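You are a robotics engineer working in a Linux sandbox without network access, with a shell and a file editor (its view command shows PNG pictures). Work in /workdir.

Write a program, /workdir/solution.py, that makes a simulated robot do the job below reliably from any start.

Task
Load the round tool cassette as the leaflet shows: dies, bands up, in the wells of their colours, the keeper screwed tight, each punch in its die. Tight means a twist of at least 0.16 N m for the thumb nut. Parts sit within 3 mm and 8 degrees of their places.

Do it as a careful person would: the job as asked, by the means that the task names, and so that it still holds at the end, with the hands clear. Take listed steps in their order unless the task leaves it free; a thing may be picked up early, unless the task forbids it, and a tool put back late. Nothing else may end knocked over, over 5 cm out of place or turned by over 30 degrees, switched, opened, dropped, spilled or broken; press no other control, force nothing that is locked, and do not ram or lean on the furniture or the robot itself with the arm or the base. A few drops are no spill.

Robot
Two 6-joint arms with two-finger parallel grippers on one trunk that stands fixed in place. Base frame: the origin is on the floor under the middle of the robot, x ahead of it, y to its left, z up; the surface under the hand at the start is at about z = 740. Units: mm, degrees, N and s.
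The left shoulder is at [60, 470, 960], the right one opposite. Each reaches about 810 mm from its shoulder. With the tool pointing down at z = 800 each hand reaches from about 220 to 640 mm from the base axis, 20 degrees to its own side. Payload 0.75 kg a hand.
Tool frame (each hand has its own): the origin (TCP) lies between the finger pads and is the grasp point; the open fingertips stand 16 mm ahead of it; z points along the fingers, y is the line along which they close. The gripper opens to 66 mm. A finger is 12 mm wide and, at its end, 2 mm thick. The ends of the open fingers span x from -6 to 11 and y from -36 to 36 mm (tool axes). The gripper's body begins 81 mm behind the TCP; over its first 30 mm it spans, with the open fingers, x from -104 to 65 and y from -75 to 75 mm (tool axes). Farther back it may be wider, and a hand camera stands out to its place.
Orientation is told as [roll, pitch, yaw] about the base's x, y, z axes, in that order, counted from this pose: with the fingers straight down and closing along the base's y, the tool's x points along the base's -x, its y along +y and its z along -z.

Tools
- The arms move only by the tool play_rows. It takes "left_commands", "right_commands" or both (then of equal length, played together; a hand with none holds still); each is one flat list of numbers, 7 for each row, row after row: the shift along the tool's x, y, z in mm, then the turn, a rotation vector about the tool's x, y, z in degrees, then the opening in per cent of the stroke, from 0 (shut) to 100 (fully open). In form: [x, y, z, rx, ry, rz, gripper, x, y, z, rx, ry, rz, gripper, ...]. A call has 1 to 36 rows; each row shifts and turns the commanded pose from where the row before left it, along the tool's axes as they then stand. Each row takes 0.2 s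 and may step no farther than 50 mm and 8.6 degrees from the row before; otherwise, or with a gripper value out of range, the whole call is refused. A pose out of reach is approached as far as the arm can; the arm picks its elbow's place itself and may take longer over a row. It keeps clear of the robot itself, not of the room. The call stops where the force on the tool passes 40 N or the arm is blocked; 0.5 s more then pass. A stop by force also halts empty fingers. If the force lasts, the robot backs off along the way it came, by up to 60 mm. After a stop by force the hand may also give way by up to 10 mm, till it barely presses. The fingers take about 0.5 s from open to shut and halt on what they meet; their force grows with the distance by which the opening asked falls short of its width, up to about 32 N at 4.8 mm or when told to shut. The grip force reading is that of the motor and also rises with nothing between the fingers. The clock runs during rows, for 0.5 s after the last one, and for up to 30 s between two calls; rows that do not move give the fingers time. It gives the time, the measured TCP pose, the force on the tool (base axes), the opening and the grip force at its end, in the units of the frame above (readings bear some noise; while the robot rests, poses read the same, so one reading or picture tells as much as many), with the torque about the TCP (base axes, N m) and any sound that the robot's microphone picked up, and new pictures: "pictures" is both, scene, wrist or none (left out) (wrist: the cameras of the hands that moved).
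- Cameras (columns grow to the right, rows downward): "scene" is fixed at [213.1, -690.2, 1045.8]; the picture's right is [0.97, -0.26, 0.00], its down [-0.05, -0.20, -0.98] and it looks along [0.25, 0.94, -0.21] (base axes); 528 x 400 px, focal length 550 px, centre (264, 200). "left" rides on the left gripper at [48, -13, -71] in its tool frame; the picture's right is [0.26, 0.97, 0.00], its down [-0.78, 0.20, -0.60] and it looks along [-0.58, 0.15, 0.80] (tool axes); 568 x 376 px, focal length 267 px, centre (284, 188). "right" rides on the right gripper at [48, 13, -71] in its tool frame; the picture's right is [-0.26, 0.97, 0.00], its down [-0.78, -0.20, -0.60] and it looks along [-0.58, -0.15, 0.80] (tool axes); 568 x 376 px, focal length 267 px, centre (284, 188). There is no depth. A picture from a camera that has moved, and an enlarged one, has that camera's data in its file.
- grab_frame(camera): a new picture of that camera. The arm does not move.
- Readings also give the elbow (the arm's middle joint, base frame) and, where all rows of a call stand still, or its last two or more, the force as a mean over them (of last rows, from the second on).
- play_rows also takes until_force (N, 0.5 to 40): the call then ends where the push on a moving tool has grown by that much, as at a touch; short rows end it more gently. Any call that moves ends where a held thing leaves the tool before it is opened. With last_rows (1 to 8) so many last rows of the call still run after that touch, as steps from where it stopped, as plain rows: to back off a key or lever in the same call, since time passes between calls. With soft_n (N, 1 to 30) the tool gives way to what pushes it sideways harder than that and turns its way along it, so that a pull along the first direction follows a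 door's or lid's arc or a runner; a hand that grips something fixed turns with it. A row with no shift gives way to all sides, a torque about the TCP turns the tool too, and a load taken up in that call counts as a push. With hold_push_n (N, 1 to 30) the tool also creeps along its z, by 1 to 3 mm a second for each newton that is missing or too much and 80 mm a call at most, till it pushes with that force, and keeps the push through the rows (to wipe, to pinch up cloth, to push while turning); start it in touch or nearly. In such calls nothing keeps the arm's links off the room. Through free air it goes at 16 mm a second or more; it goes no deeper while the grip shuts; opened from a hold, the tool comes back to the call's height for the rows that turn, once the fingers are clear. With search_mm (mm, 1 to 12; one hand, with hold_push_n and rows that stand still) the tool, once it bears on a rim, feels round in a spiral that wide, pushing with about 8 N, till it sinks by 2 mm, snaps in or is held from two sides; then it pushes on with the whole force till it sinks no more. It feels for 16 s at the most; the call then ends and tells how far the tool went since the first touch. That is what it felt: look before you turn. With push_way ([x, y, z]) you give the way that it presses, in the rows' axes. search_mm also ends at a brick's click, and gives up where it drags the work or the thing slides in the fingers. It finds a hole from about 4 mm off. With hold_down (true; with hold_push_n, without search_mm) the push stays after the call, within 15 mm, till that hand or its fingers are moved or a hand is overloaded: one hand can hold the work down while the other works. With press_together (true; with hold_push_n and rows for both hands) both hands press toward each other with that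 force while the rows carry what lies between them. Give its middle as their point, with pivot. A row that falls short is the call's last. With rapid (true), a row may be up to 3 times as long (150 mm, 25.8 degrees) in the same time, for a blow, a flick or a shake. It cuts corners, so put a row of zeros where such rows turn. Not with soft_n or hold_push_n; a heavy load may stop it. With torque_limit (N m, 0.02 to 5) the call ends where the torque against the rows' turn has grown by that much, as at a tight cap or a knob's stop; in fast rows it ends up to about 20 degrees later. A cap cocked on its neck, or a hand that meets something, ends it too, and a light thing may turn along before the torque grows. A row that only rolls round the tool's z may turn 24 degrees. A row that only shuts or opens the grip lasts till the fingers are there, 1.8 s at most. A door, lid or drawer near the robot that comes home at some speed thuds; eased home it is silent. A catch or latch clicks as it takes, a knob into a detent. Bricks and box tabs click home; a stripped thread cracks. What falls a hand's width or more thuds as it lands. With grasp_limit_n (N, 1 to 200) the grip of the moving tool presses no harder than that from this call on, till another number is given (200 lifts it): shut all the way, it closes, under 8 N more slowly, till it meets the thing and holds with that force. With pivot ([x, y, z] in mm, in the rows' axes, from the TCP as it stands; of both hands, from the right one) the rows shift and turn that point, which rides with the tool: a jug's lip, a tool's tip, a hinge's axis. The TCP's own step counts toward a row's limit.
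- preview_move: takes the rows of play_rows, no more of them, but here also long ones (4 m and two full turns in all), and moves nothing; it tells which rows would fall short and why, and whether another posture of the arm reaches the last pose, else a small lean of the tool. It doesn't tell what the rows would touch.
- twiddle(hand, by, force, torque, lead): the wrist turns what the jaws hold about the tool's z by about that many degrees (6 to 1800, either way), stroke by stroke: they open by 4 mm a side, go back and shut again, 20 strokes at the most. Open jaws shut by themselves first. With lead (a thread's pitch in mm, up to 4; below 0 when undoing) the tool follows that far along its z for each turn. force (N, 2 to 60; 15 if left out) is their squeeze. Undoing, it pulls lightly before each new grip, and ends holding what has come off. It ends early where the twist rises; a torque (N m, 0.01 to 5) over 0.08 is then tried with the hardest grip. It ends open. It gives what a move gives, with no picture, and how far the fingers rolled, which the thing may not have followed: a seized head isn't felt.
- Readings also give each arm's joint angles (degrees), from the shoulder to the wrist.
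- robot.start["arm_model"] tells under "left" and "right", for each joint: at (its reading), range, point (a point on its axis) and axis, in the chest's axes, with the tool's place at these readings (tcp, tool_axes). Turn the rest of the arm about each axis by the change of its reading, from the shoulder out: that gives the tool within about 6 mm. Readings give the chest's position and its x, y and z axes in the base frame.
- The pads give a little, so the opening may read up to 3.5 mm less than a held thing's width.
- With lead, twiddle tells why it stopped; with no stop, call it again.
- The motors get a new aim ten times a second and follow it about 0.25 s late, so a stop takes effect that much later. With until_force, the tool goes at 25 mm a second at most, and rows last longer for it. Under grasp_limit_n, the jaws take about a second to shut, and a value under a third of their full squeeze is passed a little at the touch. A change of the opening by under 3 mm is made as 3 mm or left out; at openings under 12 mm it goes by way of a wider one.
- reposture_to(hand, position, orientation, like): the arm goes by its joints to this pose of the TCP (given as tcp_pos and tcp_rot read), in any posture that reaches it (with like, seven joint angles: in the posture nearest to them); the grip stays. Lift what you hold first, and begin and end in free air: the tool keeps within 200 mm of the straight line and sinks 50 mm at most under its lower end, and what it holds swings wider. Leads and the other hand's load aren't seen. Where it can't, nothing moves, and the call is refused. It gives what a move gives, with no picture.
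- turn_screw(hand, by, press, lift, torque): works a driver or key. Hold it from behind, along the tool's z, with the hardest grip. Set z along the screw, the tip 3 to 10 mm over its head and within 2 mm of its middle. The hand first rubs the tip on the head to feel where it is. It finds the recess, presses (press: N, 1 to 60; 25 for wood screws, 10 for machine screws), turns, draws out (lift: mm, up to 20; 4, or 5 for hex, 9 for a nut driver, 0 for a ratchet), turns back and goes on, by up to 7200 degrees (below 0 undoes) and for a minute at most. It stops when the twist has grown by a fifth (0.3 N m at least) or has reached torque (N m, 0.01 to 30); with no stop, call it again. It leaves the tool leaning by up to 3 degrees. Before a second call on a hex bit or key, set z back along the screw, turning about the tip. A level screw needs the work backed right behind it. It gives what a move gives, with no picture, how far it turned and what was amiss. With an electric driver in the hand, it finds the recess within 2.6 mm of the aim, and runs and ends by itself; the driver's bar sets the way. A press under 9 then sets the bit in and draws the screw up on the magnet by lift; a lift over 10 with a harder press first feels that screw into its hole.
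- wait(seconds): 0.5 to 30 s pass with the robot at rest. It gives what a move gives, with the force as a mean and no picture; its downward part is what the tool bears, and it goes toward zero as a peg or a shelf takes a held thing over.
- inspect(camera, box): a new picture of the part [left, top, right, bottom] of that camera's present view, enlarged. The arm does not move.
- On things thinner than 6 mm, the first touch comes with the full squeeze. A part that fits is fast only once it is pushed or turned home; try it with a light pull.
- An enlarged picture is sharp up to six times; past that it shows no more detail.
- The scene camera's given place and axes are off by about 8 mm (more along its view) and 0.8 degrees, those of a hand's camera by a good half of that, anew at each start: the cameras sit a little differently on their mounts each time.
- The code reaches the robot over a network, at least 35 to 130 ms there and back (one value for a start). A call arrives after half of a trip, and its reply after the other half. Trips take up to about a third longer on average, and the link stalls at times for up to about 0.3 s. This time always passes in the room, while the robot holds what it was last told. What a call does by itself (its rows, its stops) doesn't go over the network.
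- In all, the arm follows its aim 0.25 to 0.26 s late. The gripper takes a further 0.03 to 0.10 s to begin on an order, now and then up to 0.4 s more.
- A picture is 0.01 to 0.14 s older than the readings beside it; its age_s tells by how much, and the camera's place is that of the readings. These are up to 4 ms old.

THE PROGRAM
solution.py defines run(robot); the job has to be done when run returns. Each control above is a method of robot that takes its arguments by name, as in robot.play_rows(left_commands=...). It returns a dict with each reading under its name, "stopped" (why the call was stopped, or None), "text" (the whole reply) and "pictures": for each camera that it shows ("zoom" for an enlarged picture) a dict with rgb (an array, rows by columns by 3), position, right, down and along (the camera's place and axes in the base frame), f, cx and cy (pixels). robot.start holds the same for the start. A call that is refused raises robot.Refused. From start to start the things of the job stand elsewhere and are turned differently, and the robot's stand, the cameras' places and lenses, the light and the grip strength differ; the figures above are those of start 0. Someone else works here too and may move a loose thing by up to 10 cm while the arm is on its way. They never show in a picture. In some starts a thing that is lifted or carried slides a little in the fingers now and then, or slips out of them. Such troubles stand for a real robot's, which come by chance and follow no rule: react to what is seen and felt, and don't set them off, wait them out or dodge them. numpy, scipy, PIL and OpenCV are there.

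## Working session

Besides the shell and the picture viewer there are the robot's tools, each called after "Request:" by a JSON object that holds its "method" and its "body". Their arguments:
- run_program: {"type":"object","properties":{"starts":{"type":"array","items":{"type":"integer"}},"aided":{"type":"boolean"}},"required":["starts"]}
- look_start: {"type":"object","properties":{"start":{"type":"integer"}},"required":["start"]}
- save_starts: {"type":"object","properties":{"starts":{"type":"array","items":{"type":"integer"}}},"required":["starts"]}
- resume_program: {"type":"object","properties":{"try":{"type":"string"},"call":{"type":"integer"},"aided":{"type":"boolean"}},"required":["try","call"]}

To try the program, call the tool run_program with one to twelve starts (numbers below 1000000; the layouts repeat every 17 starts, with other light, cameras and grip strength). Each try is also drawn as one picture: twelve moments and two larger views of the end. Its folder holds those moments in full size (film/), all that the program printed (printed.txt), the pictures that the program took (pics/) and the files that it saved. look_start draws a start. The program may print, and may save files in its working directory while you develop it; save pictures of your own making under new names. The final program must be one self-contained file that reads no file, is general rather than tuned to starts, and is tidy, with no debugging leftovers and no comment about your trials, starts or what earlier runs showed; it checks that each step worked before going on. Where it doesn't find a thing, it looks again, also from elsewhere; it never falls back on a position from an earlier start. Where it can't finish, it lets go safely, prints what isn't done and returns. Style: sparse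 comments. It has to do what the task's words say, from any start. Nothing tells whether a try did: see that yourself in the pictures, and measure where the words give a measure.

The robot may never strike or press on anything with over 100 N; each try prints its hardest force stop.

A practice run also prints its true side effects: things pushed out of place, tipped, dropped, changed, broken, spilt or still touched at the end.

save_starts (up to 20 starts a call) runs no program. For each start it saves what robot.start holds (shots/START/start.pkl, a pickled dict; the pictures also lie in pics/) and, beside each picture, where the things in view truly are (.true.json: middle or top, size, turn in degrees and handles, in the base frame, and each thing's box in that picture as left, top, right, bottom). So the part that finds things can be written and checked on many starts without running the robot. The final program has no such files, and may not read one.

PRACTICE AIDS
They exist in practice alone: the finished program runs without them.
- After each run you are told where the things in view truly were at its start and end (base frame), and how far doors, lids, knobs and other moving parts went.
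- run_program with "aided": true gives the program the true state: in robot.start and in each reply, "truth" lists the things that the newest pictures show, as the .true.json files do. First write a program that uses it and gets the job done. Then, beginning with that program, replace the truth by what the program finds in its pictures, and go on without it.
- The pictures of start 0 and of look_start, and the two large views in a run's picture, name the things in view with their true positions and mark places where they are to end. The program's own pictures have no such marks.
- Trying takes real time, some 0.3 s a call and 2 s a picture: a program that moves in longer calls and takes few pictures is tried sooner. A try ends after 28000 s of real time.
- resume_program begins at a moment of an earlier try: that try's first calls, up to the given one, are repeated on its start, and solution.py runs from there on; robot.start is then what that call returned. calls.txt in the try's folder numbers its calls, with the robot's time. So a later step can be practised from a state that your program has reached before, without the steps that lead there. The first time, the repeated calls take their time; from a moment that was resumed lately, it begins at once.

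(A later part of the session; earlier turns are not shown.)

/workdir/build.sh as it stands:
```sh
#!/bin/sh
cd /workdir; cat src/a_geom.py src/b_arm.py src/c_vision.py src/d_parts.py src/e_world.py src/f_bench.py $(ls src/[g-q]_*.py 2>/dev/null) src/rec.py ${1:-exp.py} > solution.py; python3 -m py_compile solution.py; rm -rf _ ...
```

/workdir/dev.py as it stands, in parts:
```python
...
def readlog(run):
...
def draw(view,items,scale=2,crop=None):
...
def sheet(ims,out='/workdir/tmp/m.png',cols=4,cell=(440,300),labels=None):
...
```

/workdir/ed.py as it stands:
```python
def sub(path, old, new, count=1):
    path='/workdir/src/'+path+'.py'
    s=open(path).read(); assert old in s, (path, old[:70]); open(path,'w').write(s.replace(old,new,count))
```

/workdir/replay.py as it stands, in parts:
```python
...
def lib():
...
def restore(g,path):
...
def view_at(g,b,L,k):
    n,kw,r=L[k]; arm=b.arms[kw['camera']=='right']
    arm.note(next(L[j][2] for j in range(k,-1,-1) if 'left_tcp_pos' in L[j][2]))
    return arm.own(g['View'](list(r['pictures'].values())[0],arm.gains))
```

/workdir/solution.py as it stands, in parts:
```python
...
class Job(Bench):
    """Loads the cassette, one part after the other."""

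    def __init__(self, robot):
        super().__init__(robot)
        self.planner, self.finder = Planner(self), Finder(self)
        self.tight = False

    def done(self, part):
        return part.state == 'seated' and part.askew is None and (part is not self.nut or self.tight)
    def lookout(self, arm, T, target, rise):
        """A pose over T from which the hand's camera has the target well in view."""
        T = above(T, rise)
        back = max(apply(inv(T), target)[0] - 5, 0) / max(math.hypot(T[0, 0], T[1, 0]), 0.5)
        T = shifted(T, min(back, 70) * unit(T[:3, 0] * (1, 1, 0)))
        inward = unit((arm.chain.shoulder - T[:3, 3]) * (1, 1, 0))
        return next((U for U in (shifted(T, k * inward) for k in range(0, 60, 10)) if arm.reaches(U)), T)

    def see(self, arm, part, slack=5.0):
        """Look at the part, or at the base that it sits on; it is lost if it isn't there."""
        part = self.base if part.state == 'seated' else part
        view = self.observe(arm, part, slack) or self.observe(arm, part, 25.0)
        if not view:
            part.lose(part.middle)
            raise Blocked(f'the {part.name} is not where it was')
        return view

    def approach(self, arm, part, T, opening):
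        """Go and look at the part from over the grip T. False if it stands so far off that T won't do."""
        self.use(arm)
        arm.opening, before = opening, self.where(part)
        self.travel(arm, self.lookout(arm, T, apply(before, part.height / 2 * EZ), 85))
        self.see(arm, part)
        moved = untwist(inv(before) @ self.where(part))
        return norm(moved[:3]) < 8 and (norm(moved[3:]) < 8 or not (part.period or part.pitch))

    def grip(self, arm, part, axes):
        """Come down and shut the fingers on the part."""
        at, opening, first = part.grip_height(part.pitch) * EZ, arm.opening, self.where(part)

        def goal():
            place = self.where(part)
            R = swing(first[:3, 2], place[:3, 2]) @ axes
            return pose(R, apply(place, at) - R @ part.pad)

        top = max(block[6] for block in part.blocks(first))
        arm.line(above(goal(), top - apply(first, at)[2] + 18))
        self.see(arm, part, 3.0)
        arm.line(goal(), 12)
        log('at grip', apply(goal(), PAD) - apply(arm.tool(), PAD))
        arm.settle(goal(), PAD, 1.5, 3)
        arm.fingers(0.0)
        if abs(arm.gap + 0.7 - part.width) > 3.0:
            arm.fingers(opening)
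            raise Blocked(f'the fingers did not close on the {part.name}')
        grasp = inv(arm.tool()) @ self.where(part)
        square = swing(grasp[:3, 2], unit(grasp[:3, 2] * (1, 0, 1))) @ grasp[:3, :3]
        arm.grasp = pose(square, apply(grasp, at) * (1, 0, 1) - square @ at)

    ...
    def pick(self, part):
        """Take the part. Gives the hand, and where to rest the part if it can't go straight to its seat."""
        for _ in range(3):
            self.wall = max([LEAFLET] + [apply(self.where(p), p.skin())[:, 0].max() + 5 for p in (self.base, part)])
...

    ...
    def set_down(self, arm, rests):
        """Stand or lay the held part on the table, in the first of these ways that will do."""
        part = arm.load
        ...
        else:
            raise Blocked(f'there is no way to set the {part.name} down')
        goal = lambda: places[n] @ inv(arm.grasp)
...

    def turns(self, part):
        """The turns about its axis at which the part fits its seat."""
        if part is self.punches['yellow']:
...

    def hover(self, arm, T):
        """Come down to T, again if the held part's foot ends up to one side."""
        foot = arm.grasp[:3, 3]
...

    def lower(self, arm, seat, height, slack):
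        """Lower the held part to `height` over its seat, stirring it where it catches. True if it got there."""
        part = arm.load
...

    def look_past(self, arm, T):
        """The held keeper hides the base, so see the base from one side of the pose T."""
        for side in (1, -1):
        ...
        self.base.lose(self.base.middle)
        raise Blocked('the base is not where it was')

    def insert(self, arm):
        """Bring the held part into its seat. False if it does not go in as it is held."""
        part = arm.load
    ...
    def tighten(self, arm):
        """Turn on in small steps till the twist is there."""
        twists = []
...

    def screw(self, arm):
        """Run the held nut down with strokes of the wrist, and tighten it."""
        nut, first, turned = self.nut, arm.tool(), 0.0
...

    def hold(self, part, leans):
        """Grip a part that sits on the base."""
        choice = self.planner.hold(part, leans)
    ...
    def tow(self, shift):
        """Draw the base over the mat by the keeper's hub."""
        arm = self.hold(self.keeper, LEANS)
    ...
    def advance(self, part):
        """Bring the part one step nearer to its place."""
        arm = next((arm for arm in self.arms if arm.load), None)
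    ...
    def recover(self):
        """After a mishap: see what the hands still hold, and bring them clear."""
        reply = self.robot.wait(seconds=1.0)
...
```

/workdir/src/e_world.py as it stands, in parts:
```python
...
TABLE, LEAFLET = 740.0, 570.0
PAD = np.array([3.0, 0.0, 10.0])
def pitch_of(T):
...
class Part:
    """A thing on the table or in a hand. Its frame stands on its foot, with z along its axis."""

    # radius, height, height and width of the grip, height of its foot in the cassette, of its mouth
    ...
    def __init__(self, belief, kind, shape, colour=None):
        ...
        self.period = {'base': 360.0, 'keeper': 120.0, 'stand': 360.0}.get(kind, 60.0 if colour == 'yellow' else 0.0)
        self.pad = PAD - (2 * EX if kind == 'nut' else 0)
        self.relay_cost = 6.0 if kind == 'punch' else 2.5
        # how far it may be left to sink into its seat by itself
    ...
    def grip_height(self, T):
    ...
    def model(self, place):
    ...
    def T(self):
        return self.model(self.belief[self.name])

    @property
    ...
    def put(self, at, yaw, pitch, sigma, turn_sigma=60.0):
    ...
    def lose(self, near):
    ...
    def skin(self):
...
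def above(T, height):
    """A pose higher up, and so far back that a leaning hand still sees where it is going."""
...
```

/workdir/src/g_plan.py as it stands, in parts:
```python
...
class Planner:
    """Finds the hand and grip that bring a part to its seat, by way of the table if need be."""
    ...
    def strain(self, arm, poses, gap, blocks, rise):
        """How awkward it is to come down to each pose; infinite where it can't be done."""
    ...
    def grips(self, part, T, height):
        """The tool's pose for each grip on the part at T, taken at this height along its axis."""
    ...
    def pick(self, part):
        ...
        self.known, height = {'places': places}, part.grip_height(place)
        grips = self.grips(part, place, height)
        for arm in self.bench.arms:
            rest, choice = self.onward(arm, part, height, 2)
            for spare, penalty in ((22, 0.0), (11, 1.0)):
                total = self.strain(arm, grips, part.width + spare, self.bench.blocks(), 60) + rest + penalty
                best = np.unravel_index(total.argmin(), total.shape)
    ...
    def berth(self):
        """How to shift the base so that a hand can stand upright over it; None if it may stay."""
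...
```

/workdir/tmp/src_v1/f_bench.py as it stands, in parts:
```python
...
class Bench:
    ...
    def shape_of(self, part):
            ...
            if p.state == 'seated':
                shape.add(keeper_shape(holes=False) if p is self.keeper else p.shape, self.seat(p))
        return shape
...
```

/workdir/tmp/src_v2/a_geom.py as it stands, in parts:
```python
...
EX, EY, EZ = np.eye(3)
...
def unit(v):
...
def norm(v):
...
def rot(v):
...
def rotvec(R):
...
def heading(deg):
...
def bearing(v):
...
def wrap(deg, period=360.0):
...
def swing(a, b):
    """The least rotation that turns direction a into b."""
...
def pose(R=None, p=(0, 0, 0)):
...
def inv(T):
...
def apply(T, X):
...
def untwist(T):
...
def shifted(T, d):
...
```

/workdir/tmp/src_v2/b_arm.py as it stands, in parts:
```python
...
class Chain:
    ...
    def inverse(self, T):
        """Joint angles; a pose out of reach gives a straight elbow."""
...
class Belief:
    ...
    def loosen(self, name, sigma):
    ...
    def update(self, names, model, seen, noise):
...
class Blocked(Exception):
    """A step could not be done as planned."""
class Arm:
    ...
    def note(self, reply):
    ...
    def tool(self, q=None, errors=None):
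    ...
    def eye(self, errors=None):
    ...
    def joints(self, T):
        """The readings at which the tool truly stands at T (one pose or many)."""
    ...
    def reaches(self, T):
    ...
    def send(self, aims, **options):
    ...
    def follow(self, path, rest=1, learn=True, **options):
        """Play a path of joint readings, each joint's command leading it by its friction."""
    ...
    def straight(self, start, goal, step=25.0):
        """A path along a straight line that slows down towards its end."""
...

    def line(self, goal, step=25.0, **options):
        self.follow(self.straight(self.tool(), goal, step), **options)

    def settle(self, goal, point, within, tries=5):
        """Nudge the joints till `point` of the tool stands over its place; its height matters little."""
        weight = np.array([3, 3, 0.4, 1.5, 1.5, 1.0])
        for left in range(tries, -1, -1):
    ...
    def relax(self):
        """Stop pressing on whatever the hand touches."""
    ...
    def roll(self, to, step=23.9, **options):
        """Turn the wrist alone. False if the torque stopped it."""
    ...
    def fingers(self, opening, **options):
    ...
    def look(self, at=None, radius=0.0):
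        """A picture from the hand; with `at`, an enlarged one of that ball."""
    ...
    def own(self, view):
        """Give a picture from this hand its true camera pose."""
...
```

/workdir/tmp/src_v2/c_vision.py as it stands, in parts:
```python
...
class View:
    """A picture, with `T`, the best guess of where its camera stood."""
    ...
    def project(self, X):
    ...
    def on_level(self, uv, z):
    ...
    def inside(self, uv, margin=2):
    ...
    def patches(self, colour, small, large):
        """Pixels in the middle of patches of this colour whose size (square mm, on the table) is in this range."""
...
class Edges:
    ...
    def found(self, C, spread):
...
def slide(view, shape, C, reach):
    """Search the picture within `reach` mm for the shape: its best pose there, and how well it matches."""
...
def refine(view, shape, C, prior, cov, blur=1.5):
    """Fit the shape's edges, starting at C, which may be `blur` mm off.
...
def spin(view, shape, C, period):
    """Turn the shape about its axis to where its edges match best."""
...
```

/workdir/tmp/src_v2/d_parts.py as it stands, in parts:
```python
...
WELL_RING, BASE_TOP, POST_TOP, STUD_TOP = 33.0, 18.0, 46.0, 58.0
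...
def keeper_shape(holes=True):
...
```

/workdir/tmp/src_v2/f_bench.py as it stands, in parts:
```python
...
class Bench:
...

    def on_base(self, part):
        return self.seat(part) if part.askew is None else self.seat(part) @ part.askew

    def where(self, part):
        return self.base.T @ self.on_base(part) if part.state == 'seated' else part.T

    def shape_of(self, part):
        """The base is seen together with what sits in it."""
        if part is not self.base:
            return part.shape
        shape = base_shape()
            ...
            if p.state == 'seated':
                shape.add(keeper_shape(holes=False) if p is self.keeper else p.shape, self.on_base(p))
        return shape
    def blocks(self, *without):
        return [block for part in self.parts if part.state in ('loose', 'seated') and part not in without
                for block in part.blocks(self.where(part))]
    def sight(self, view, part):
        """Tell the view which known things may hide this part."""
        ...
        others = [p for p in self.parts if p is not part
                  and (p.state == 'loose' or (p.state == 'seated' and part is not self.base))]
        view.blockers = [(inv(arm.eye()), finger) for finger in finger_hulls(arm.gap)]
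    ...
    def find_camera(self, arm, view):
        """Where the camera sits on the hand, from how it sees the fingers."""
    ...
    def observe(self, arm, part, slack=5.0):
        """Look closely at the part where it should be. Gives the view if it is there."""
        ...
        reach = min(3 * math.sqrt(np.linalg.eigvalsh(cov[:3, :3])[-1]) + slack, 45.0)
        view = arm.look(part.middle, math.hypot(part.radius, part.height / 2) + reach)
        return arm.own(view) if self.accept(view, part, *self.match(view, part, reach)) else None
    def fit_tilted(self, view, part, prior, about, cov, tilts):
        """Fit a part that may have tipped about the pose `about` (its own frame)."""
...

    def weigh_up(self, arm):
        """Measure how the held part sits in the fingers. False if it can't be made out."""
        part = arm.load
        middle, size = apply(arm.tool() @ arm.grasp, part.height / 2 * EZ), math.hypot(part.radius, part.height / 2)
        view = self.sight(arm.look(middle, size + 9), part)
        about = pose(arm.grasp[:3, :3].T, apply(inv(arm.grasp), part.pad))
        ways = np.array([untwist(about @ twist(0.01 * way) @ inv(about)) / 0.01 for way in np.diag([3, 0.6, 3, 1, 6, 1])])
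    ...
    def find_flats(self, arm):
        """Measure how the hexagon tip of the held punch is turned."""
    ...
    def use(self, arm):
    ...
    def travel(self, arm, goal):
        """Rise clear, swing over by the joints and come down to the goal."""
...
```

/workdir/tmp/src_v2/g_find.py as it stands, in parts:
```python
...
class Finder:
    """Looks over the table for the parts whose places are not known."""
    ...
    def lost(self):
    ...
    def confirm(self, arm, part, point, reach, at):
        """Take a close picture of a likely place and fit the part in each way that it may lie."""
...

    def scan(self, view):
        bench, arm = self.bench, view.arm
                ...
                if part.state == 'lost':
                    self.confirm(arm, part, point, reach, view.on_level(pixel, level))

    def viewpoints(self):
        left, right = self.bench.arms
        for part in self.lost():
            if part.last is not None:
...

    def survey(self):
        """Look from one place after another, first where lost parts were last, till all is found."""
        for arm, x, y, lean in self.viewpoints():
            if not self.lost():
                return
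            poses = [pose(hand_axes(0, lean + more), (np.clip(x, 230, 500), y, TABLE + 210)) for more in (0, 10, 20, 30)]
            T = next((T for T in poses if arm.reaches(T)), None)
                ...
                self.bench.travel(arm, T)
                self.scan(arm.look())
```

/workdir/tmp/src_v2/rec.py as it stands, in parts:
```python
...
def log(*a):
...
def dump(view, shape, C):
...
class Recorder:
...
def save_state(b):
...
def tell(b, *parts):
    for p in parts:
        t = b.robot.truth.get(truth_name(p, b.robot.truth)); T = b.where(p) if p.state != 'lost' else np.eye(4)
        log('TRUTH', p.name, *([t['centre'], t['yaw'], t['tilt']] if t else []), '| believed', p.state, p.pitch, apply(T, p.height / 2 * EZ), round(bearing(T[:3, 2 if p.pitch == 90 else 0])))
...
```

```bash
cd /workdir && python3 - <<'E'
from ed import sub
# ---- world
sub('e_world','''    """A thing on the table or in a hand. Its frame stands on its foot, with z along its axis."""
''','''    """A thing that is lost, loose on the table, held, seated in the base, or askew: at rest in any other way.

    Its frame stands on its foot, with z along its axis."""
''')
sub('e_world','''        self.pad = PAD - (2 * EX if kind == 'nut' else 0)
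''','''        self.size = math.hypot(self.radius, self.height / 2)
        self.pad = PAD - (2.5 * EX if kind == 'nut' else 0)
''')
sub('e_world','''        return self.model(self.belief[self.name])
''','''        return self.askew if self.state == 'askew' else self.model(self.belief[self.name])
''')
# ---- bench
sub('f_bench','''    def on_base(self, part):
        return self.seat(part) if part.askew is None else self.seat(part) @ part.askew

    def where(self, part):
        return self.base.T @ self.on_base(part) if part.state == 'seated' else part.T
''','''    def where(self, part):
        return self.base.T @ self.seat(part) if part.state == 'seated' else part.T

    def summit(self):
        """How high the base stands with all that sits in it."""
        return max([STUD_TOP] + [part.seat_z + part.height for part in self.loading if part.state == 'seated'])
''')
sub('f_bench','else p.shape, self.on_base(p))','else p.shape, self.seat(p))')
sub('f_bench',"if part.state in ('loose', 'seated') and part not in without","if part.state not in ('lost', 'held') and part not in without")
sub('f_bench',"and (p.state == 'loose' or (p.state","and (p.state in ('loose', 'askew') or (p.state")
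sub('f_bench',"view = arm.look(part.middle, math.hypot(part.radius, part.height / 2) + reach)","view = arm.look(part.middle, part.size + reach)")
sub('f_bench','''        middle, size = apply(arm.tool() @ arm.grasp, part.height / 2 * EZ), math.hypot(part.radius, part.height / 2)
        view = self.sight(arm.look(middle, size + 9), part)
''','''        view = self.sight(arm.look(apply(arm.tool() @ arm.grasp, part.height / 2 * EZ), part.size + 9), part)
''')
sub('f_bench','''    def weigh_up(self, arm):''','''    def judge(self, part, T):
        """Note a part that was seen at T as seated or as askew."""
        off = untwist(inv(self.base.T @ self.seat(part)) @ T)
        turn = wrap(off[5], part.period) if part.period else 0.0
        fits = norm(off[:2]) < 2.8 and abs(off[2]) < (1.8 if part is self.nut else 2.5) and norm(off[3:5]) < 5
        log('judge', part.name, off, fits)
        if fits and part is self.dies['yellow']:
            part.turn += turn
        level = unit(np.cross(T[:3, 2], EZ)) if not part.period and abs(T[2, 2]) < 0.99 else T[:3, 1]
        part.state, part.askew = 'seated' if fits else 'askew', pose(swing(T[:3, 1], level) @ T[:3, :3], T[:3, 3])

    def check(self, view, part):
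        """Measure how a part that is seated or askew really sits. It is lost if it isn't there."""
        prior = self.where(part)
        cov = np.diag(np.square([0.7, 0.7, 2.5, 1.5, 1.5, 5] if part.state == 'seated' else [2, 2, 3, 4, 4, 5]))
        tilts = [0 * EZ] + [14 * heading(a) for a in range(0, 360, 60)]
        about = pose(None, part.height / 2 * EZ)
        C, score = self.fit_tilted(self.sight(view, part), part, inv(view.T) @ prior, about, cov, tilts)
        log('check', part.name, round(score, 2), untwist(inv(prior) @ view.T @ C))
        if score < 0.4:
            part.lose(prior[:3, 3])
            raise Blocked(f'the {part.name} is not seen where it was left')
        self.judge(part, view.T @ C)

    def weigh_up(self, arm):''')
# ---- finder
sub('g_find','''    def scan(self, view):''','''    def rummage(self, arm, part, at):
        """Fit a part that has fallen and may lean or lie on something, in any way at all, near this point."""
        bench = self.bench
        view = bench.sight(arm.look(at, part.radius + part.height + 12), part)
        if part is bench.keeper:
            shape, point, step, steepest = keeper_shape(holes=False), 10 * EZ, 12, 40
        else:
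            shape, point, step, steepest = part.shape, self.PATCHES[part.kind][0] * EZ, 13 if part.kind == 'punch' else 20, 181
        tilts = [tilt * heading(a) for tilt in range(0, steepest, step)
                 for a in np.linspace(0, 360, 1 + int(360 * math.sin(math.radians(tilt)) / step), endpoint=False)]
        starts = [pose(rot(tilt), view.on_level(view.project(at), TABLE + level) - rot(tilt) @ point)
                  for tilt in tilts for level in (25, 60)]
        ranked = sorted((slide(view, shape, inv(view.T) @ T, 24) for T in starts), key=lambda fit: -fit[1])
        freedom, fits = np.diag(np.square([8, 8, 8, 10, 10, 5])), []
        for C, _ in ranked[:12]:
            C = refine(view, shape, C, C, freedom, 2.5)[0]
            C = spin(view, part.shape, C, part.period) if part.period else C
            fits.append(refine(view, part.shape, C, C, freedom, 1.0))
        C, _, score = max(fits, key=lambda fit: fit[2])
        lowest = apply(view.T @ C, part.skin())[:, 2].min() - TABLE
        log('rummage', part.name, round(score, 2), untwist(view.T @ C), round(lowest, 1))
        dump(view, part.shape, C)
        if score > 0.52 and -4 < lowest < 70:
            bench.judge(part, view.T @ C)

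    def fallen(self, view, part):
        """Points at which a part may show that has gone from its last place."""
        base = self.bench.base
        if part.last is None or part not in self.bench.loading or base.state == 'lost':
            return []
        if part is self.bench.keeper:
            points = [base.T[:3, 3] + 45 * EZ]
        else:
            points = [view.on_level(pixel, TABLE + 40) for pixel in view.patches(part.colour or 'brass', 25, 2500)]
        near = [at for at in points if norm((at - view.T[:3, 3])[:2]) < 190 and view.inside(view.project(at), 25)]
        return sorted(near, key=lambda at: norm(at - part.last))[:4]

    def scan(self, view):''')
sub('g_find','''                    self.confirm(arm, part, point, reach, view.on_level(pixel, level))
''','''                    self.confirm(arm, part, point, reach, view.on_level(pixel, level))
            for at in self.fallen(arm.own(view), part):
                if part.state == 'lost':
                    self.rummage(arm, part, at)
''')
sub('g_find','''    def survey(self):
        """Look from one place after another, first where lost parts were last, till all is found."""
        for arm, x, y, lean in self.viewpoints():
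            if not self.lost():
                return
''','''    def survey(self, wanted):
        """Look from one place after another, first where lost parts were last. True once the wanted ones are found."""
        missing = lambda: any(part.state == 'lost' for part in wanted)
        for arm, x, y, lean in self.viewpoints():
            if not missing():
                break
''')
sub('g_find','''                self.scan(arm.look())
''','''                self.scan(arm.look())
        return not missing()
''')
sub('b_arm','''    def line(self, goal, step=25.0, **options):
        self.follow(self.straight(self.tool(), goal, step), **options)
''','''    def line(self, goal, step=25.0, **options):
        self.follow(self.straight(self.tool(), goal, step), **options)

    def corner(self, first, goal, step=25.0):
        self.follow(self.straight(self.tool(), first, step) + self.straight(first, goal))
''')
sub('g_plan','''self.strain(arm, grips, part.width + spare, self.bench.blocks(), 60) + rest''','''self.strain(arm, grips, part.width + spare, blocks, 60) + rest''')
sub('g_plan','''        grips = self.grips(part, place, height)
        for arm''','''        grips = self.grips(part, place, height)
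        blocks = self.bench.blocks(part) if part.state == 'askew' else self.bench.blocks()
        for arm''')
sub('rec',"T = b.where(p) if p.state != 'lost' else np.eye(4)","T = b.where(p) if p.state not in ('lost', 'held') else np.eye(4)")
E
cat > src/h_job.py <<'E'
# ---------------------------------------------------------------- the job

# the twist at which the nut counts as tight, as the wrist reads it with its own friction
TIGHT = 0.35
# where the nut's foot is held for a stroke of the wrist
STROKE_GRIP = np.array([0.5, 0.0, 16.0])


class Job(Bench):
    """Loads the cassette, one part after the other."""

    def __init__(self, robot):
        super().__init__(robot)
        self.planner, self.finder = Planner(self), Finder(self)
        self.tight = False

    def undone(self):
        return [part for part in self.loading if part.state != 'seated' or (part is self.nut and not self.tight)]

    def lookout(self, arm, T, target, rise):
        """A pose over T from which the hand's camera has the target well in view."""
        T = above(T, rise)
        back = max(apply(inv(T), target)[0] - 5, 0) / max(math.hypot(T[0, 0], T[1, 0]), 0.5)
        T = shifted(T, min(back, 70) * unit(T[:3, 0] * (1, 1, 0)))
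        inward = unit((arm.chain.shoulder - T[:3, 3]) * (1, 1, 0))
        return next((U for U in (shifted(T, k * inward) for k in range(0, 60, 10)) if arm.reaches(U)), T)

    def see(self, arm, part, slack=5.0):
        """Look at the part, or at the base that it sits in; it is lost if it isn't there."""
        if part.state == 'askew':
            return self.check(arm.look(part.middle, part.size + 18), part)
        part = self.base if part.state == 'seated' else part
        view = self.observe(arm, part, slack) or self.observe(arm, part, 25.0)
        if not view:
            part.lose(part.middle)
            raise Blocked(f'the {part.name} is not where it was')
        return view

    def approach(self, arm, part, T, opening):
        """Go and look at the part from over the grip T. False if it stands so far off that T won't do."""
        self.use(arm)
        arm.opening, before = opening, self.where(part)
        self.travel(arm, self.lookout(arm, T, apply(before, part.height / 2 * EZ), 85))
        self.see(arm, part)
        moved = untwist(inv(before) @ self.where(part))
        return norm(moved[:3]) < 8 and norm(moved[3:6 if part.period else 5]) < 8

    def shut(self, arm, part):
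        opening = arm.opening
        arm.fingers(0.0)
        if abs(arm.gap + 0.7 - part.width) > 3.0:
            arm.fingers(opening)
            raise Blocked(f'the fingers did not close on the {part.name}')

    def grip(self, arm, part, axes):
        """Come down and shut the fingers on the part."""
        first = self.where(part)
        at = part.grip_height(first) * EZ

        def goal():
            place = self.where(part)
            R = swing(first[:3, 2], place[:3, 2]) @ axes
            return pose(R, apply(place, at) - R @ part.pad)

        top = max(block[6] for block in part.blocks(first))
        arm.line(above(goal(), top - apply(first, at)[2] + 18))
        self.see(arm, part, 3.0)
        arm.line(goal(), 12)
        log('at grip', apply(goal(), PAD) - apply(arm.tool(), PAD))
        arm.settle(goal(), PAD, 1.0 if part is self.nut else 1.5, 3)
        self.shut(arm, part)
        grasp = inv(arm.tool()) @ self.where(part)
        square = swing(grasp[:3, 2], unit(grasp[:3, 2] * (1, 0, 1))) @ grasp[:3, :3]
        arm.load, arm.grasp = part, pose(square, apply(grasp, at) * (1, 0, 1) - square @ at)

    def rise(self, arm, straight, to):
        arm.corner(shifted(arm.tool(), straight * EZ), to, 13)

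    def pick(self, part):
        """Take the part. Gives the hand, and where to rest the part if it can't go straight to its seat."""
        for _ in range(3):
            self.wall = max([LEAFLET] + [apply(p.T, p.skin())[:, 0].max() + 5 for p in (self.base, part)])
            arm, T, opening, rest = self.planner.pick(part)
            axis = part.T[:3, 2]
            if self.approach(arm, part, T, opening) or part.state == 'seated':
                break
        if part.state == 'seated':
            return arm, None
        self.grip(arm, part, swing(axis, part.T[:3, 2]) @ T[:3, :3])
        sunk = 0 if part.state == 'loose' else part.mouth_z - part.seat_z + 5
        part.state = 'held'
        self.rise(arm, sunk + 15, above(arm.tool(), sunk + 45))
        self.weigh_up(arm)
        return arm, rest

    def slipping(self, arm):
        """Whether the held part has slid so far that the pads barely have it."""
        pad = apply(inv(arm.grasp), arm.load.pad)
        return pad[2] > arm.load.height + 0.5 or norm(pad[:2]) > 6

    def release(self, arm, spare):
        arm.relax()
        part, arm.load = arm.load, None
        place = arm.tool() @ arm.grasp
        arm.fingers(part.width + spare)
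        return place

    def withdraw(self, arm, part, target):
        self.rise(arm, part.height - part.hold + 14, self.lookout(arm, arm.tool(), target, 55))

    def set_down(self, arm, rests):
        """Stand or lay the held part on the table, in the first of these ways that will do."""
        part = arm.load
        for rest in rests:
            places = [rest @ pose(rot(EZ * a)) for a in range(0, 360, 10)]
            n = self.planner.put(arm, places)
            if n is not None:
                break
        else:
            raise Blocked(f'there is no way to set the {part.name} down')
        goal = lambda: places[n] @ inv(arm.grasp)
        self.travel(arm, above(goal(), 45))
        self.weigh_up(arm)
        arm.line(shifted(goal(), 8 * EZ), 12)
        arm.line(shifted(goal(), -4 * EZ), 4, learn=False)
        log('down', untwist(inv(places[n]) @ arm.tool() @ arm.grasp))
        place, pitch = self.release(arm, 16), pitch_of(rest)
        part.put(place[:3, 3], bearing(place[:3, 2 if pitch == 90 else 0]), pitch, 5.0, 4.0)
        self.withdraw(arm, part, part.middle)
        self.see(arm, part)

    def turns(self, part):
        """The turns about its axis at which the part fits its seat."""
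        if part is self.punches['yellow']:
            return self.dies['yellow'].turn + np.arange(0, 360, 60)
        return np.arange(0, 360, part.period or 10)

    def hover(self, arm, T):
        """Come down to T, again if the held part's foot ends up to one side."""
        foot = arm.grasp[:3, 3]
        for again in range(4):
            if again:
                arm.line(shifted(T, 14 * EZ), 14, rest=0)
            arm.line(T, 8)
            miss = apply(T, foot) - apply(arm.tool(), foot)
            log('hover', miss, rotvec(T[:3, :3] @ arm.tool()[:3, :3].T))
            if norm(miss[:2]) < 0.7 + 0.15 * again and abs(miss[2]) < 2.5:
                break

    def lower(self, arm, seat, height, slack):
        """Lower the held part to `height` over its seat, stirring it where it catches. True if it got there."""
        part = arm.load
        goal = lambda aside=0, turn=0: shifted(seat @ pose(rot(EZ * turn)) @ inv(arm.grasp), aside + height * EZ)
        left = lambda: apply(inv(seat) @ arm.tool(), arm.grasp[:3, 3])
        arm.line(goal(), 4.5, learn=False)
        for radius in (1.2, 2.4, None):
            log('lowered', height, left(), arm.reply[arm.side + '_force'])
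            if left()[2] < height + slack or radius is None:
                return left()[2] < height + slack
            turn = 2.5 * radius * (part is self.keeper or part is self.punches['yellow'])
            ring = [goal(radius * heading(a), turn * math.sin(math.radians(1.5 * a))) for a in range(0, 720, 45)]
            arm.follow([arm.joints(T) for T in ring + [goal()]], learn=False)

    def look_past(self, arm, T):
        """The held keeper hides the base, so see the base from one side of the pose T."""
        for side in (1, -1):
            aside = shifted(T, side * 95 * unit(T[:3, 1] * (1, 1, 0)))
            if arm.reaches(aside):
                self.travel(arm, aside)
                if self.observe(arm, self.base):
                    return
        self.base.lose(self.base.middle)
        raise Blocked('the base is not where it was')

    def insert(self, arm):
        """Bring the held part into its seat. False if it does not go in as it is held."""
        part = arm.load
        depth, clear = part.mouth_z - part.seat_z, self.summit() - part.seat_z
        seat = lambda turn=None: self.base.T @ self.seat(part, turn)
        goal = lambda height: shifted(seat() @ inv(arm.grasp), height * EZ)
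        for _ in range(4):
            if part is self.punches['yellow']:
                self.find_flats(arm)
            turns, before = self.turns(part), self.base.T
            n = self.planner.put(arm, [seat(turn) for turn in turns])
            if n is None or self.slipping(arm):
                return False
            part.turn = turns[n]
            over = self.lookout(arm, goal(0), apply(seat(), depth * EZ), clear + 22)
            if part is self.keeper:
                self.look_past(arm, over)
                self.travel(arm, goal(clear + 14))
            else:
                self.travel(arm, over)
                self.see(arm, self.base)
            self.weigh_up(arm)
            if norm((self.base.T - before)[:3, 3]) > 15 or self.planner.put(arm, [seat()]) is None or self.slipping(arm):
                continue
            if part is not self.keeper:
                arm.corner(goal(clear + 15), goal(depth + 15))
                self.observe(arm, self.base)
                self.weigh_up(arm)
            self.hover(arm, goal(depth + 3))
            if part is self.nut:
                return self.lower(arm, seat(), depth - 7, 9.0)
            if self.lower(arm, seat(), depth - 8, 4.5) and self.lower(arm, seat(), part.drop - 5, 7.5):
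                return True
            arm.line(shifted(arm.tool(), (clear + 10) * EZ), 13)
            self.weigh_up(arm)
        return False

    def let_go(self, arm):
        """Leave the held part in its seat, and see how it sits."""
        part = arm.load
        self.release(arm, 9)
        part.state, part.pitch = 'seated', 0
        self.withdraw(arm, part, apply(self.where(part), part.height / 2 * EZ))
        self.check(self.see(arm, self.base), part)

    def tighten(self, arm):
        """Turn on in small steps till the twist is there."""
        twists = []
        while len(twists) < 10 and arm.q[5] < 174:
            arm.roll(arm.chain.inverse(arm.aim)[5] + 2.5)
            twists.append(-np.dot(arm.reply[arm.side + '_torque'], arm.read[:3, 2]))
            log('tighten', round(twists[-1], 2), 'lag', arm.chain.inverse(arm.aim)[5] - arm.q[5], arm.q[5], arm.gap)
            if len(twists) >= 3 and np.mean(twists[-3:]) >= TIGHT:
                return True
        return len(twists) == 10 and np.mean(twists[-5:]) >= 0.85 * TIGHT

    def regrip(self, arm):
        """Roll back with open fingers and take the nut anew, in line with the wrist."""
        nut = self.nut
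        arm.relax()
        arm.fingers(nut.width + 10)
        arm.roll(-160)
        if not self.weigh_up(arm):
            raise Blocked('the nut is not seen on the stud')
        nut.askew = arm.tool() @ arm.grasp
        axes = swing(arm.tool()[:3, 2], -EZ) @ arm.tool()[:3, :3]
        miss = arm.grasp[:3, 3] - STROKE_GRIP
        log('regrip', miss, untwist(inv(self.base.T @ self.seat(nut)) @ nut.askew), rotvec(axes @ arm.tool()[:3, :3].T))
        if norm(miss[:2]) > 1.3 or abs(miss[2]) > 2.5:
            self.hover(arm, pose(axes, nut.askew[:3, 3] - axes @ STROKE_GRIP))
        self.shut(arm, nut)
        arm.grasp = inv(arm.tool()) @ nut.askew
        if nut.askew[2, 3] - self.base.T[2, 3] > STUD_TOP - 2.7:
            arm.line(shifted(arm.tool(), -5 * EZ), 4.5, learn=False)

    def screw(self, arm):
        """Run the held nut down with strokes of the wrist, and tighten it."""
        self.nut.state, self.nut.askew = 'askew', arm.tool() @ arm.grasp
        for _ in range(12):
            first = arm.tool()
            free = arm.roll(160, 9.2, torque_limit=0.12)
            log('stroke', round(arm.q[5]), free, arm.reply[arm.side + '_torque'], arm.tool()[:3, 3] - first[:3, 3], arm.gap)
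            self.tight = not free and self.tighten(arm)
            if self.tight:
                break
            self.regrip(arm)
        self.belief.loosen(self.base.name, [0.7, 0.7, 0, 4])
        self.let_go(arm)

    def on_stud(self):
        nut = self.nut
        if nut.state != 'askew':
            return nut.state == 'seated'
        off = untwist(inv(self.base.T @ self.seat(nut)) @ nut.askew)
        return norm(off[:2]) < 4.5 and off[2] < 9.0 and norm(off[3:5]) < 15

    def hold(self, part, slant):
        """Grip a part that sits on the base."""
        arm, T = self.planner.hold(part, slant)
        if not self.approach(arm, part, T, part.width + 12):
            raise Blocked(f'the {part.name} has moved')
        self.grip(arm, part, T[:3, :3])
        return arm

    def tow(self, shift):
        """Draw the base over the mat by the keeper's hub."""
        arm = self.hold(self.keeper, 50)
        start = arm.tool()
        for _ in range(4):
            left = shift - (arm.tool() - start)[:3, 3] * (1, 1, 0)
            log('tow', shift, left, arm.tool()[:3, 3] - start[:3, 3], arm.reply[arm.side + '_force'])
            if norm(left) < 4:
                break
            arm.send([shifted(arm.aim, left * k) for k in np.linspace(0.1, 1, 10)])
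        moved = (arm.tool() - start)[:3, 3]
        self.belief.x[self.belief.slots[self.base.name][:2]] += moved[:2]
        self.belief.loosen(self.base.name, [3, 3, 0, 5])
        self.let_go(arm)

    def advance(self, part):
        """Bring the part one step nearer to its place."""
        arm = next((arm for arm in self.arms if arm.load), None)
        if arm and arm.load is part and self.insert(arm):
            (self.screw if part is self.nut else self.let_go)(arm)
        elif arm:
            self.set_down(arm, self.planner.places(arm.load))
        elif part is self.nut and self.planner.berth() is not None:
            self.tow(self.planner.berth())
        elif part is self.nut and self.on_stud():
            self.screw(self.hold(part, 0))
        else:
            arm, rest = self.pick(part)
            if rest is not None:
                self.set_down(arm, [rest] + self.planner.places(part))

    def recover(self):
        """After a mishap: see what the hands still hold, and bring them clear."""
        reply = self.robot.wait(seconds=1.0)
        for arm in self.arms:
            arm.note(reply)
            self.belief.loosen(arm.side, 0.1 * arm.ERRORS)
            part = arm.load
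            if part and part.state != 'held':
                self.release(arm, 9)
            elif part and arm.gap < part.width - 6:
                arm.load = None
                part.lose(apply(arm.tool(), arm.grasp[:3, 3]))
            if arm.tool()[2, 3] < TABLE + 130:
                self.rise(arm, 35, self.lookout(arm, arm.tool(), arm.tool()[:3, 3], 70))
            if arm.load:
                self.weigh_up(arm)

    def attempt(self, step, *args):
        """Do a step; if it fails, say why and get clear. True if it went through."""
        for _ in range(3):
            try:
                step(*args)
                return step != self.recover
            except (Blocked, self.robot.Refused) as trouble:
                print(trouble)
                log('TROUBLE', trouble)
                step, args = self.recover, ()
        return False

    def begin(self):
        for arm in self.arms:
            self.find_camera(arm, arm.own(View(self.robot.start['pictures'][arm.side], arm.gains)))
            arm.fingers(24)
            self.find_camera(arm, arm.look(apply(arm.tool(), 3 * EX), 36))
        self.finder.survey(self.parts)
        tell(self, *self.parts); save_state(self)

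    def load(self):
        """Work on the first part that is not in its place, till all are or one has had too many tries."""
        tries = dict.fromkeys(self.loading, 0)
        while self.undone() and tries[self.undone()[0]] < 14:
            part = self.undone()[0]
            tries[part] += 1
            if 'lost' in (part.state, self.base.state):
                self.attempt(self.finder.survey, [self.base, part])
                tries[part] += 6 * ('lost' in (part.state, self.base.state))
            else:
                self.attempt(self.advance, part)
            tell(self, part, self.base); save_state(self)

    def finish(self):
        for arm in self.arms:
            for _ in range(3):
                if arm.load:
                    self.attempt(self.set_down, arm, self.planner.places(arm.load))
        for arm in self.arms:
            self.attempt(self.park, arm)
        left = [part.name + ' (not found)' * (part.state == 'lost') for part in self.undone()]
        print('Not done: ' + ', '.join(left) if left else 'The cassette is loaded.')

E
cat > exp.py <<'E'


def run(robot):
    job = Job(Recorder(robot))
    job.attempt(job.begin)
    job.load()
    job.finish()
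E
./build.sh && cat > t24.py <<'E'
from replay import *
import time
g=lib(); globals().update(g)
L=readlog('014_start13')
for k,(n,kw,r) in enumerate(L[:135]):
    if k>78 and n in('inspect','grab_frame'): print(k,n[0],kw['camera'][0],end='; ')
print([t for k in range(len(L)) for t in L[k][2].get('truth',[]) if 'yellow hexagon die' in t['name']][-1])
print(glob.glob('runs/014_start13/state*')[:30])
E
python3 t24.py
```

```text
80 i l; 81 i l; 87 g r; 88 i r; 89 i r; 92 g l; 94 g l; 96 g l; 99 g r; 100 i r; 102 g r; 104 g r; 107 g l; 109 g l; 111 g l; 114 g r; 116 g r; 118 g r; 121 g l; 123 g l; 125 g l; 128 g r; 129 i r; 131 g r; 133 g r; {'name': 'yellow hexagon die', 'centre': [558.0, 68.0, 797.0], 'size': [34.0, 34.0, 26.0], 'yaw': 109.0, 'tilt': 11, 'foot_top_z': [780.0, 814.0]}
['runs/014_start13/state_245.pkl', 'runs/014_start13/state_084.pkl', 'runs/014_start13/state_412.pkl', 'runs/014_start13/state_068.pkl', 'runs/014_start13/state_467.pkl', 'runs/014_start13/state_691.pkl', 'runs/014_start13/state_189.pkl', 'runs/014_start13/state_579.pkl', 'runs/014_start13/state_050.pkl', 'runs/014_start13/state_747.pkl', 'runs/014_start13/state_134.pkl', 'runs/014_start13/state_301.pkl', 'runs/014_start13/state_039.pkl', 'runs/014_start13/state_523.pkl', 'runs/014_start13/state_635.pkl', 'runs/014_start13/state_357.pkl', 'runs/014_start13/state_078.pkl']
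```

```bash
cd /workdir && cat > t24.py <<'E'
from replay import *
import time
g=lib(); globals().update(g)
L=readlog('014_start13')
b=restore(g,'runs/014_start13/state_084.pkl'); ims=[]
g['dump']=lambda v,s,C: ims.append(draw(v,[(s,C)],2,60))
print([(p.name,p.state) for p in b.parts])
for k in (87,92,94,96,111):
    v=view_at(g,b,L,k); die=b.dies['yellow']; die.state='lost'
    arm=v.arm; arm.look=lambda *a: v
    for at in b.finder.fallen(v,die):
        t=time.time(); die.state='lost'; b.finder.rummage(arm,die,at); print(k,at,die.state,round(time.time()-t,1))
sheet(ims,cols=4,cell=(440,400))
E
python3 t24.py
```

```text
[('base', 'loose'), ('stand', 'loose'), ('red die', 'seated'), ('yellow die', 'lost'), ('blue die', 'loose'), ('keeper', 'loose'), ('nut', 'loose'), ('yellow punch', 'loose'), ('red punch', 'loose'), ('blue punch', 'loose')]
    rummage yellow die 0.36 [ 530.02 -123.8   799.34  -12.76 -117.94    6.87] 32.8
87 [ 535.51 -117.83  780.  ] lost 2.1
    rummage yellow die 0.68 [363.46 203.78 744.85  -9.37 144.84  32.6 ] -25.2
92 [345.61 204.77 780.  ] lost 1.7
```

View /workdir/tmp/m.png

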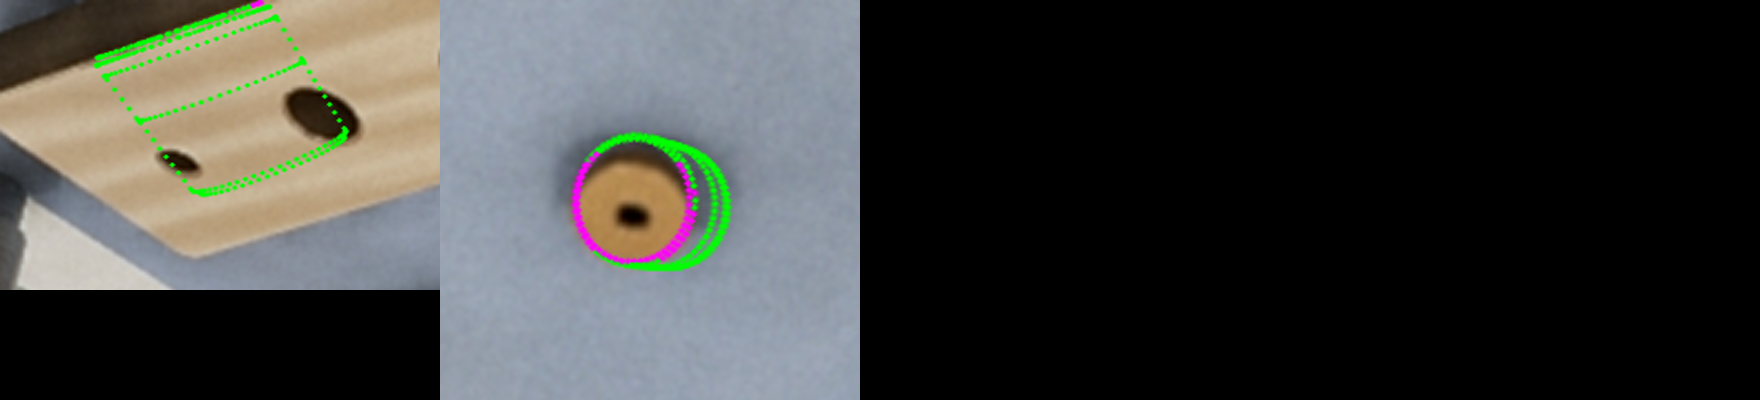

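```bash
cd /workdir && cat > t25.py <<'E'
from replay import *
g=lib(); globals().update(g)
L=readlog('014_start13')
b=restore(g,'runs/014_start13/state_084.pkl'); ims=[]; ks=(80,81,87,94,96,111,125,128,129)
print(b.dies['yellow'].last)
for k in ks:
    v=view_at(g,b,L,k); ims.append(draw(v,[],1)); print(k,v.T[:3,3],v.project(np.array([558,68,797.])),v.patches('yellow',25,2500))
sheet(ims,cols=3,cell=(568,376),labels=ks)
E
python3 t25.py
```

```text
[571.38  51.99 774.93]
80 [479.84 116.81 885.47] [280.58 212.88] [[273.63 170.18]
 [143.2  367.77]]
81 [479.84 116.91 885.37] [299.98 165.01] [[292.1  111.05]
 [129.72 361.65]]
87 [409.43  16.62 971.14] [362.51   3.83] [[321.75   8.48]
 [107.98  35.08]
 [366.22  92.86]
 [465.29  93.35]
 [226.95 112.69]
 [357.4  127.06]
 [388.32 214.61]
 [216.5  267.  ]]
94 [ 327.96  209.47 1011.1 ] [104.56 185.37] [[271.7    7.34]
 [133.2  248.76]
 [111.56 271.66]
 [203.06 277.83]
 [ 95.91 369.68]
 [172.31 372.12]
 [195.67 373.33]]
96 [ 407.48  210.66 1001.13] [87.62 71.07] [[ 92.44  60.06]
 [214.5  202.65]
 [102.33 292.12]
 [183.2  299.73]
 [208.41 301.68]]
111 [395.67 320.93 988.71] [-73.8 -16.6] [[ 42.07 103.03]
 [129.5  240.6 ]]
125 [396.02 100.87 987.39] [225.43  67.53] [[202.11  32.88]
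 [231.18  53.13]
 [ 97.99 101.42]
 [234.79 147.91]
 [215.75 170.58]
 [308.   182.5 ]
 [212.45 259.45]
 [281.7  266.7 ]]
128 [394.11  -5.35 981.89] [394.39  59.8 ] [[377.6   41.24]
 [261.37 149.74]
 [381.1  166.6 ]
 [356.4  168.4 ]
 [  4.94 248.17]
 [415.6  252.35]
 [237.5  294.5 ]
 [241.1  299.2 ]]
129 [394.21  -5.35 981.99] [1279.86 -489.64] [[336.6  156.95]]
```

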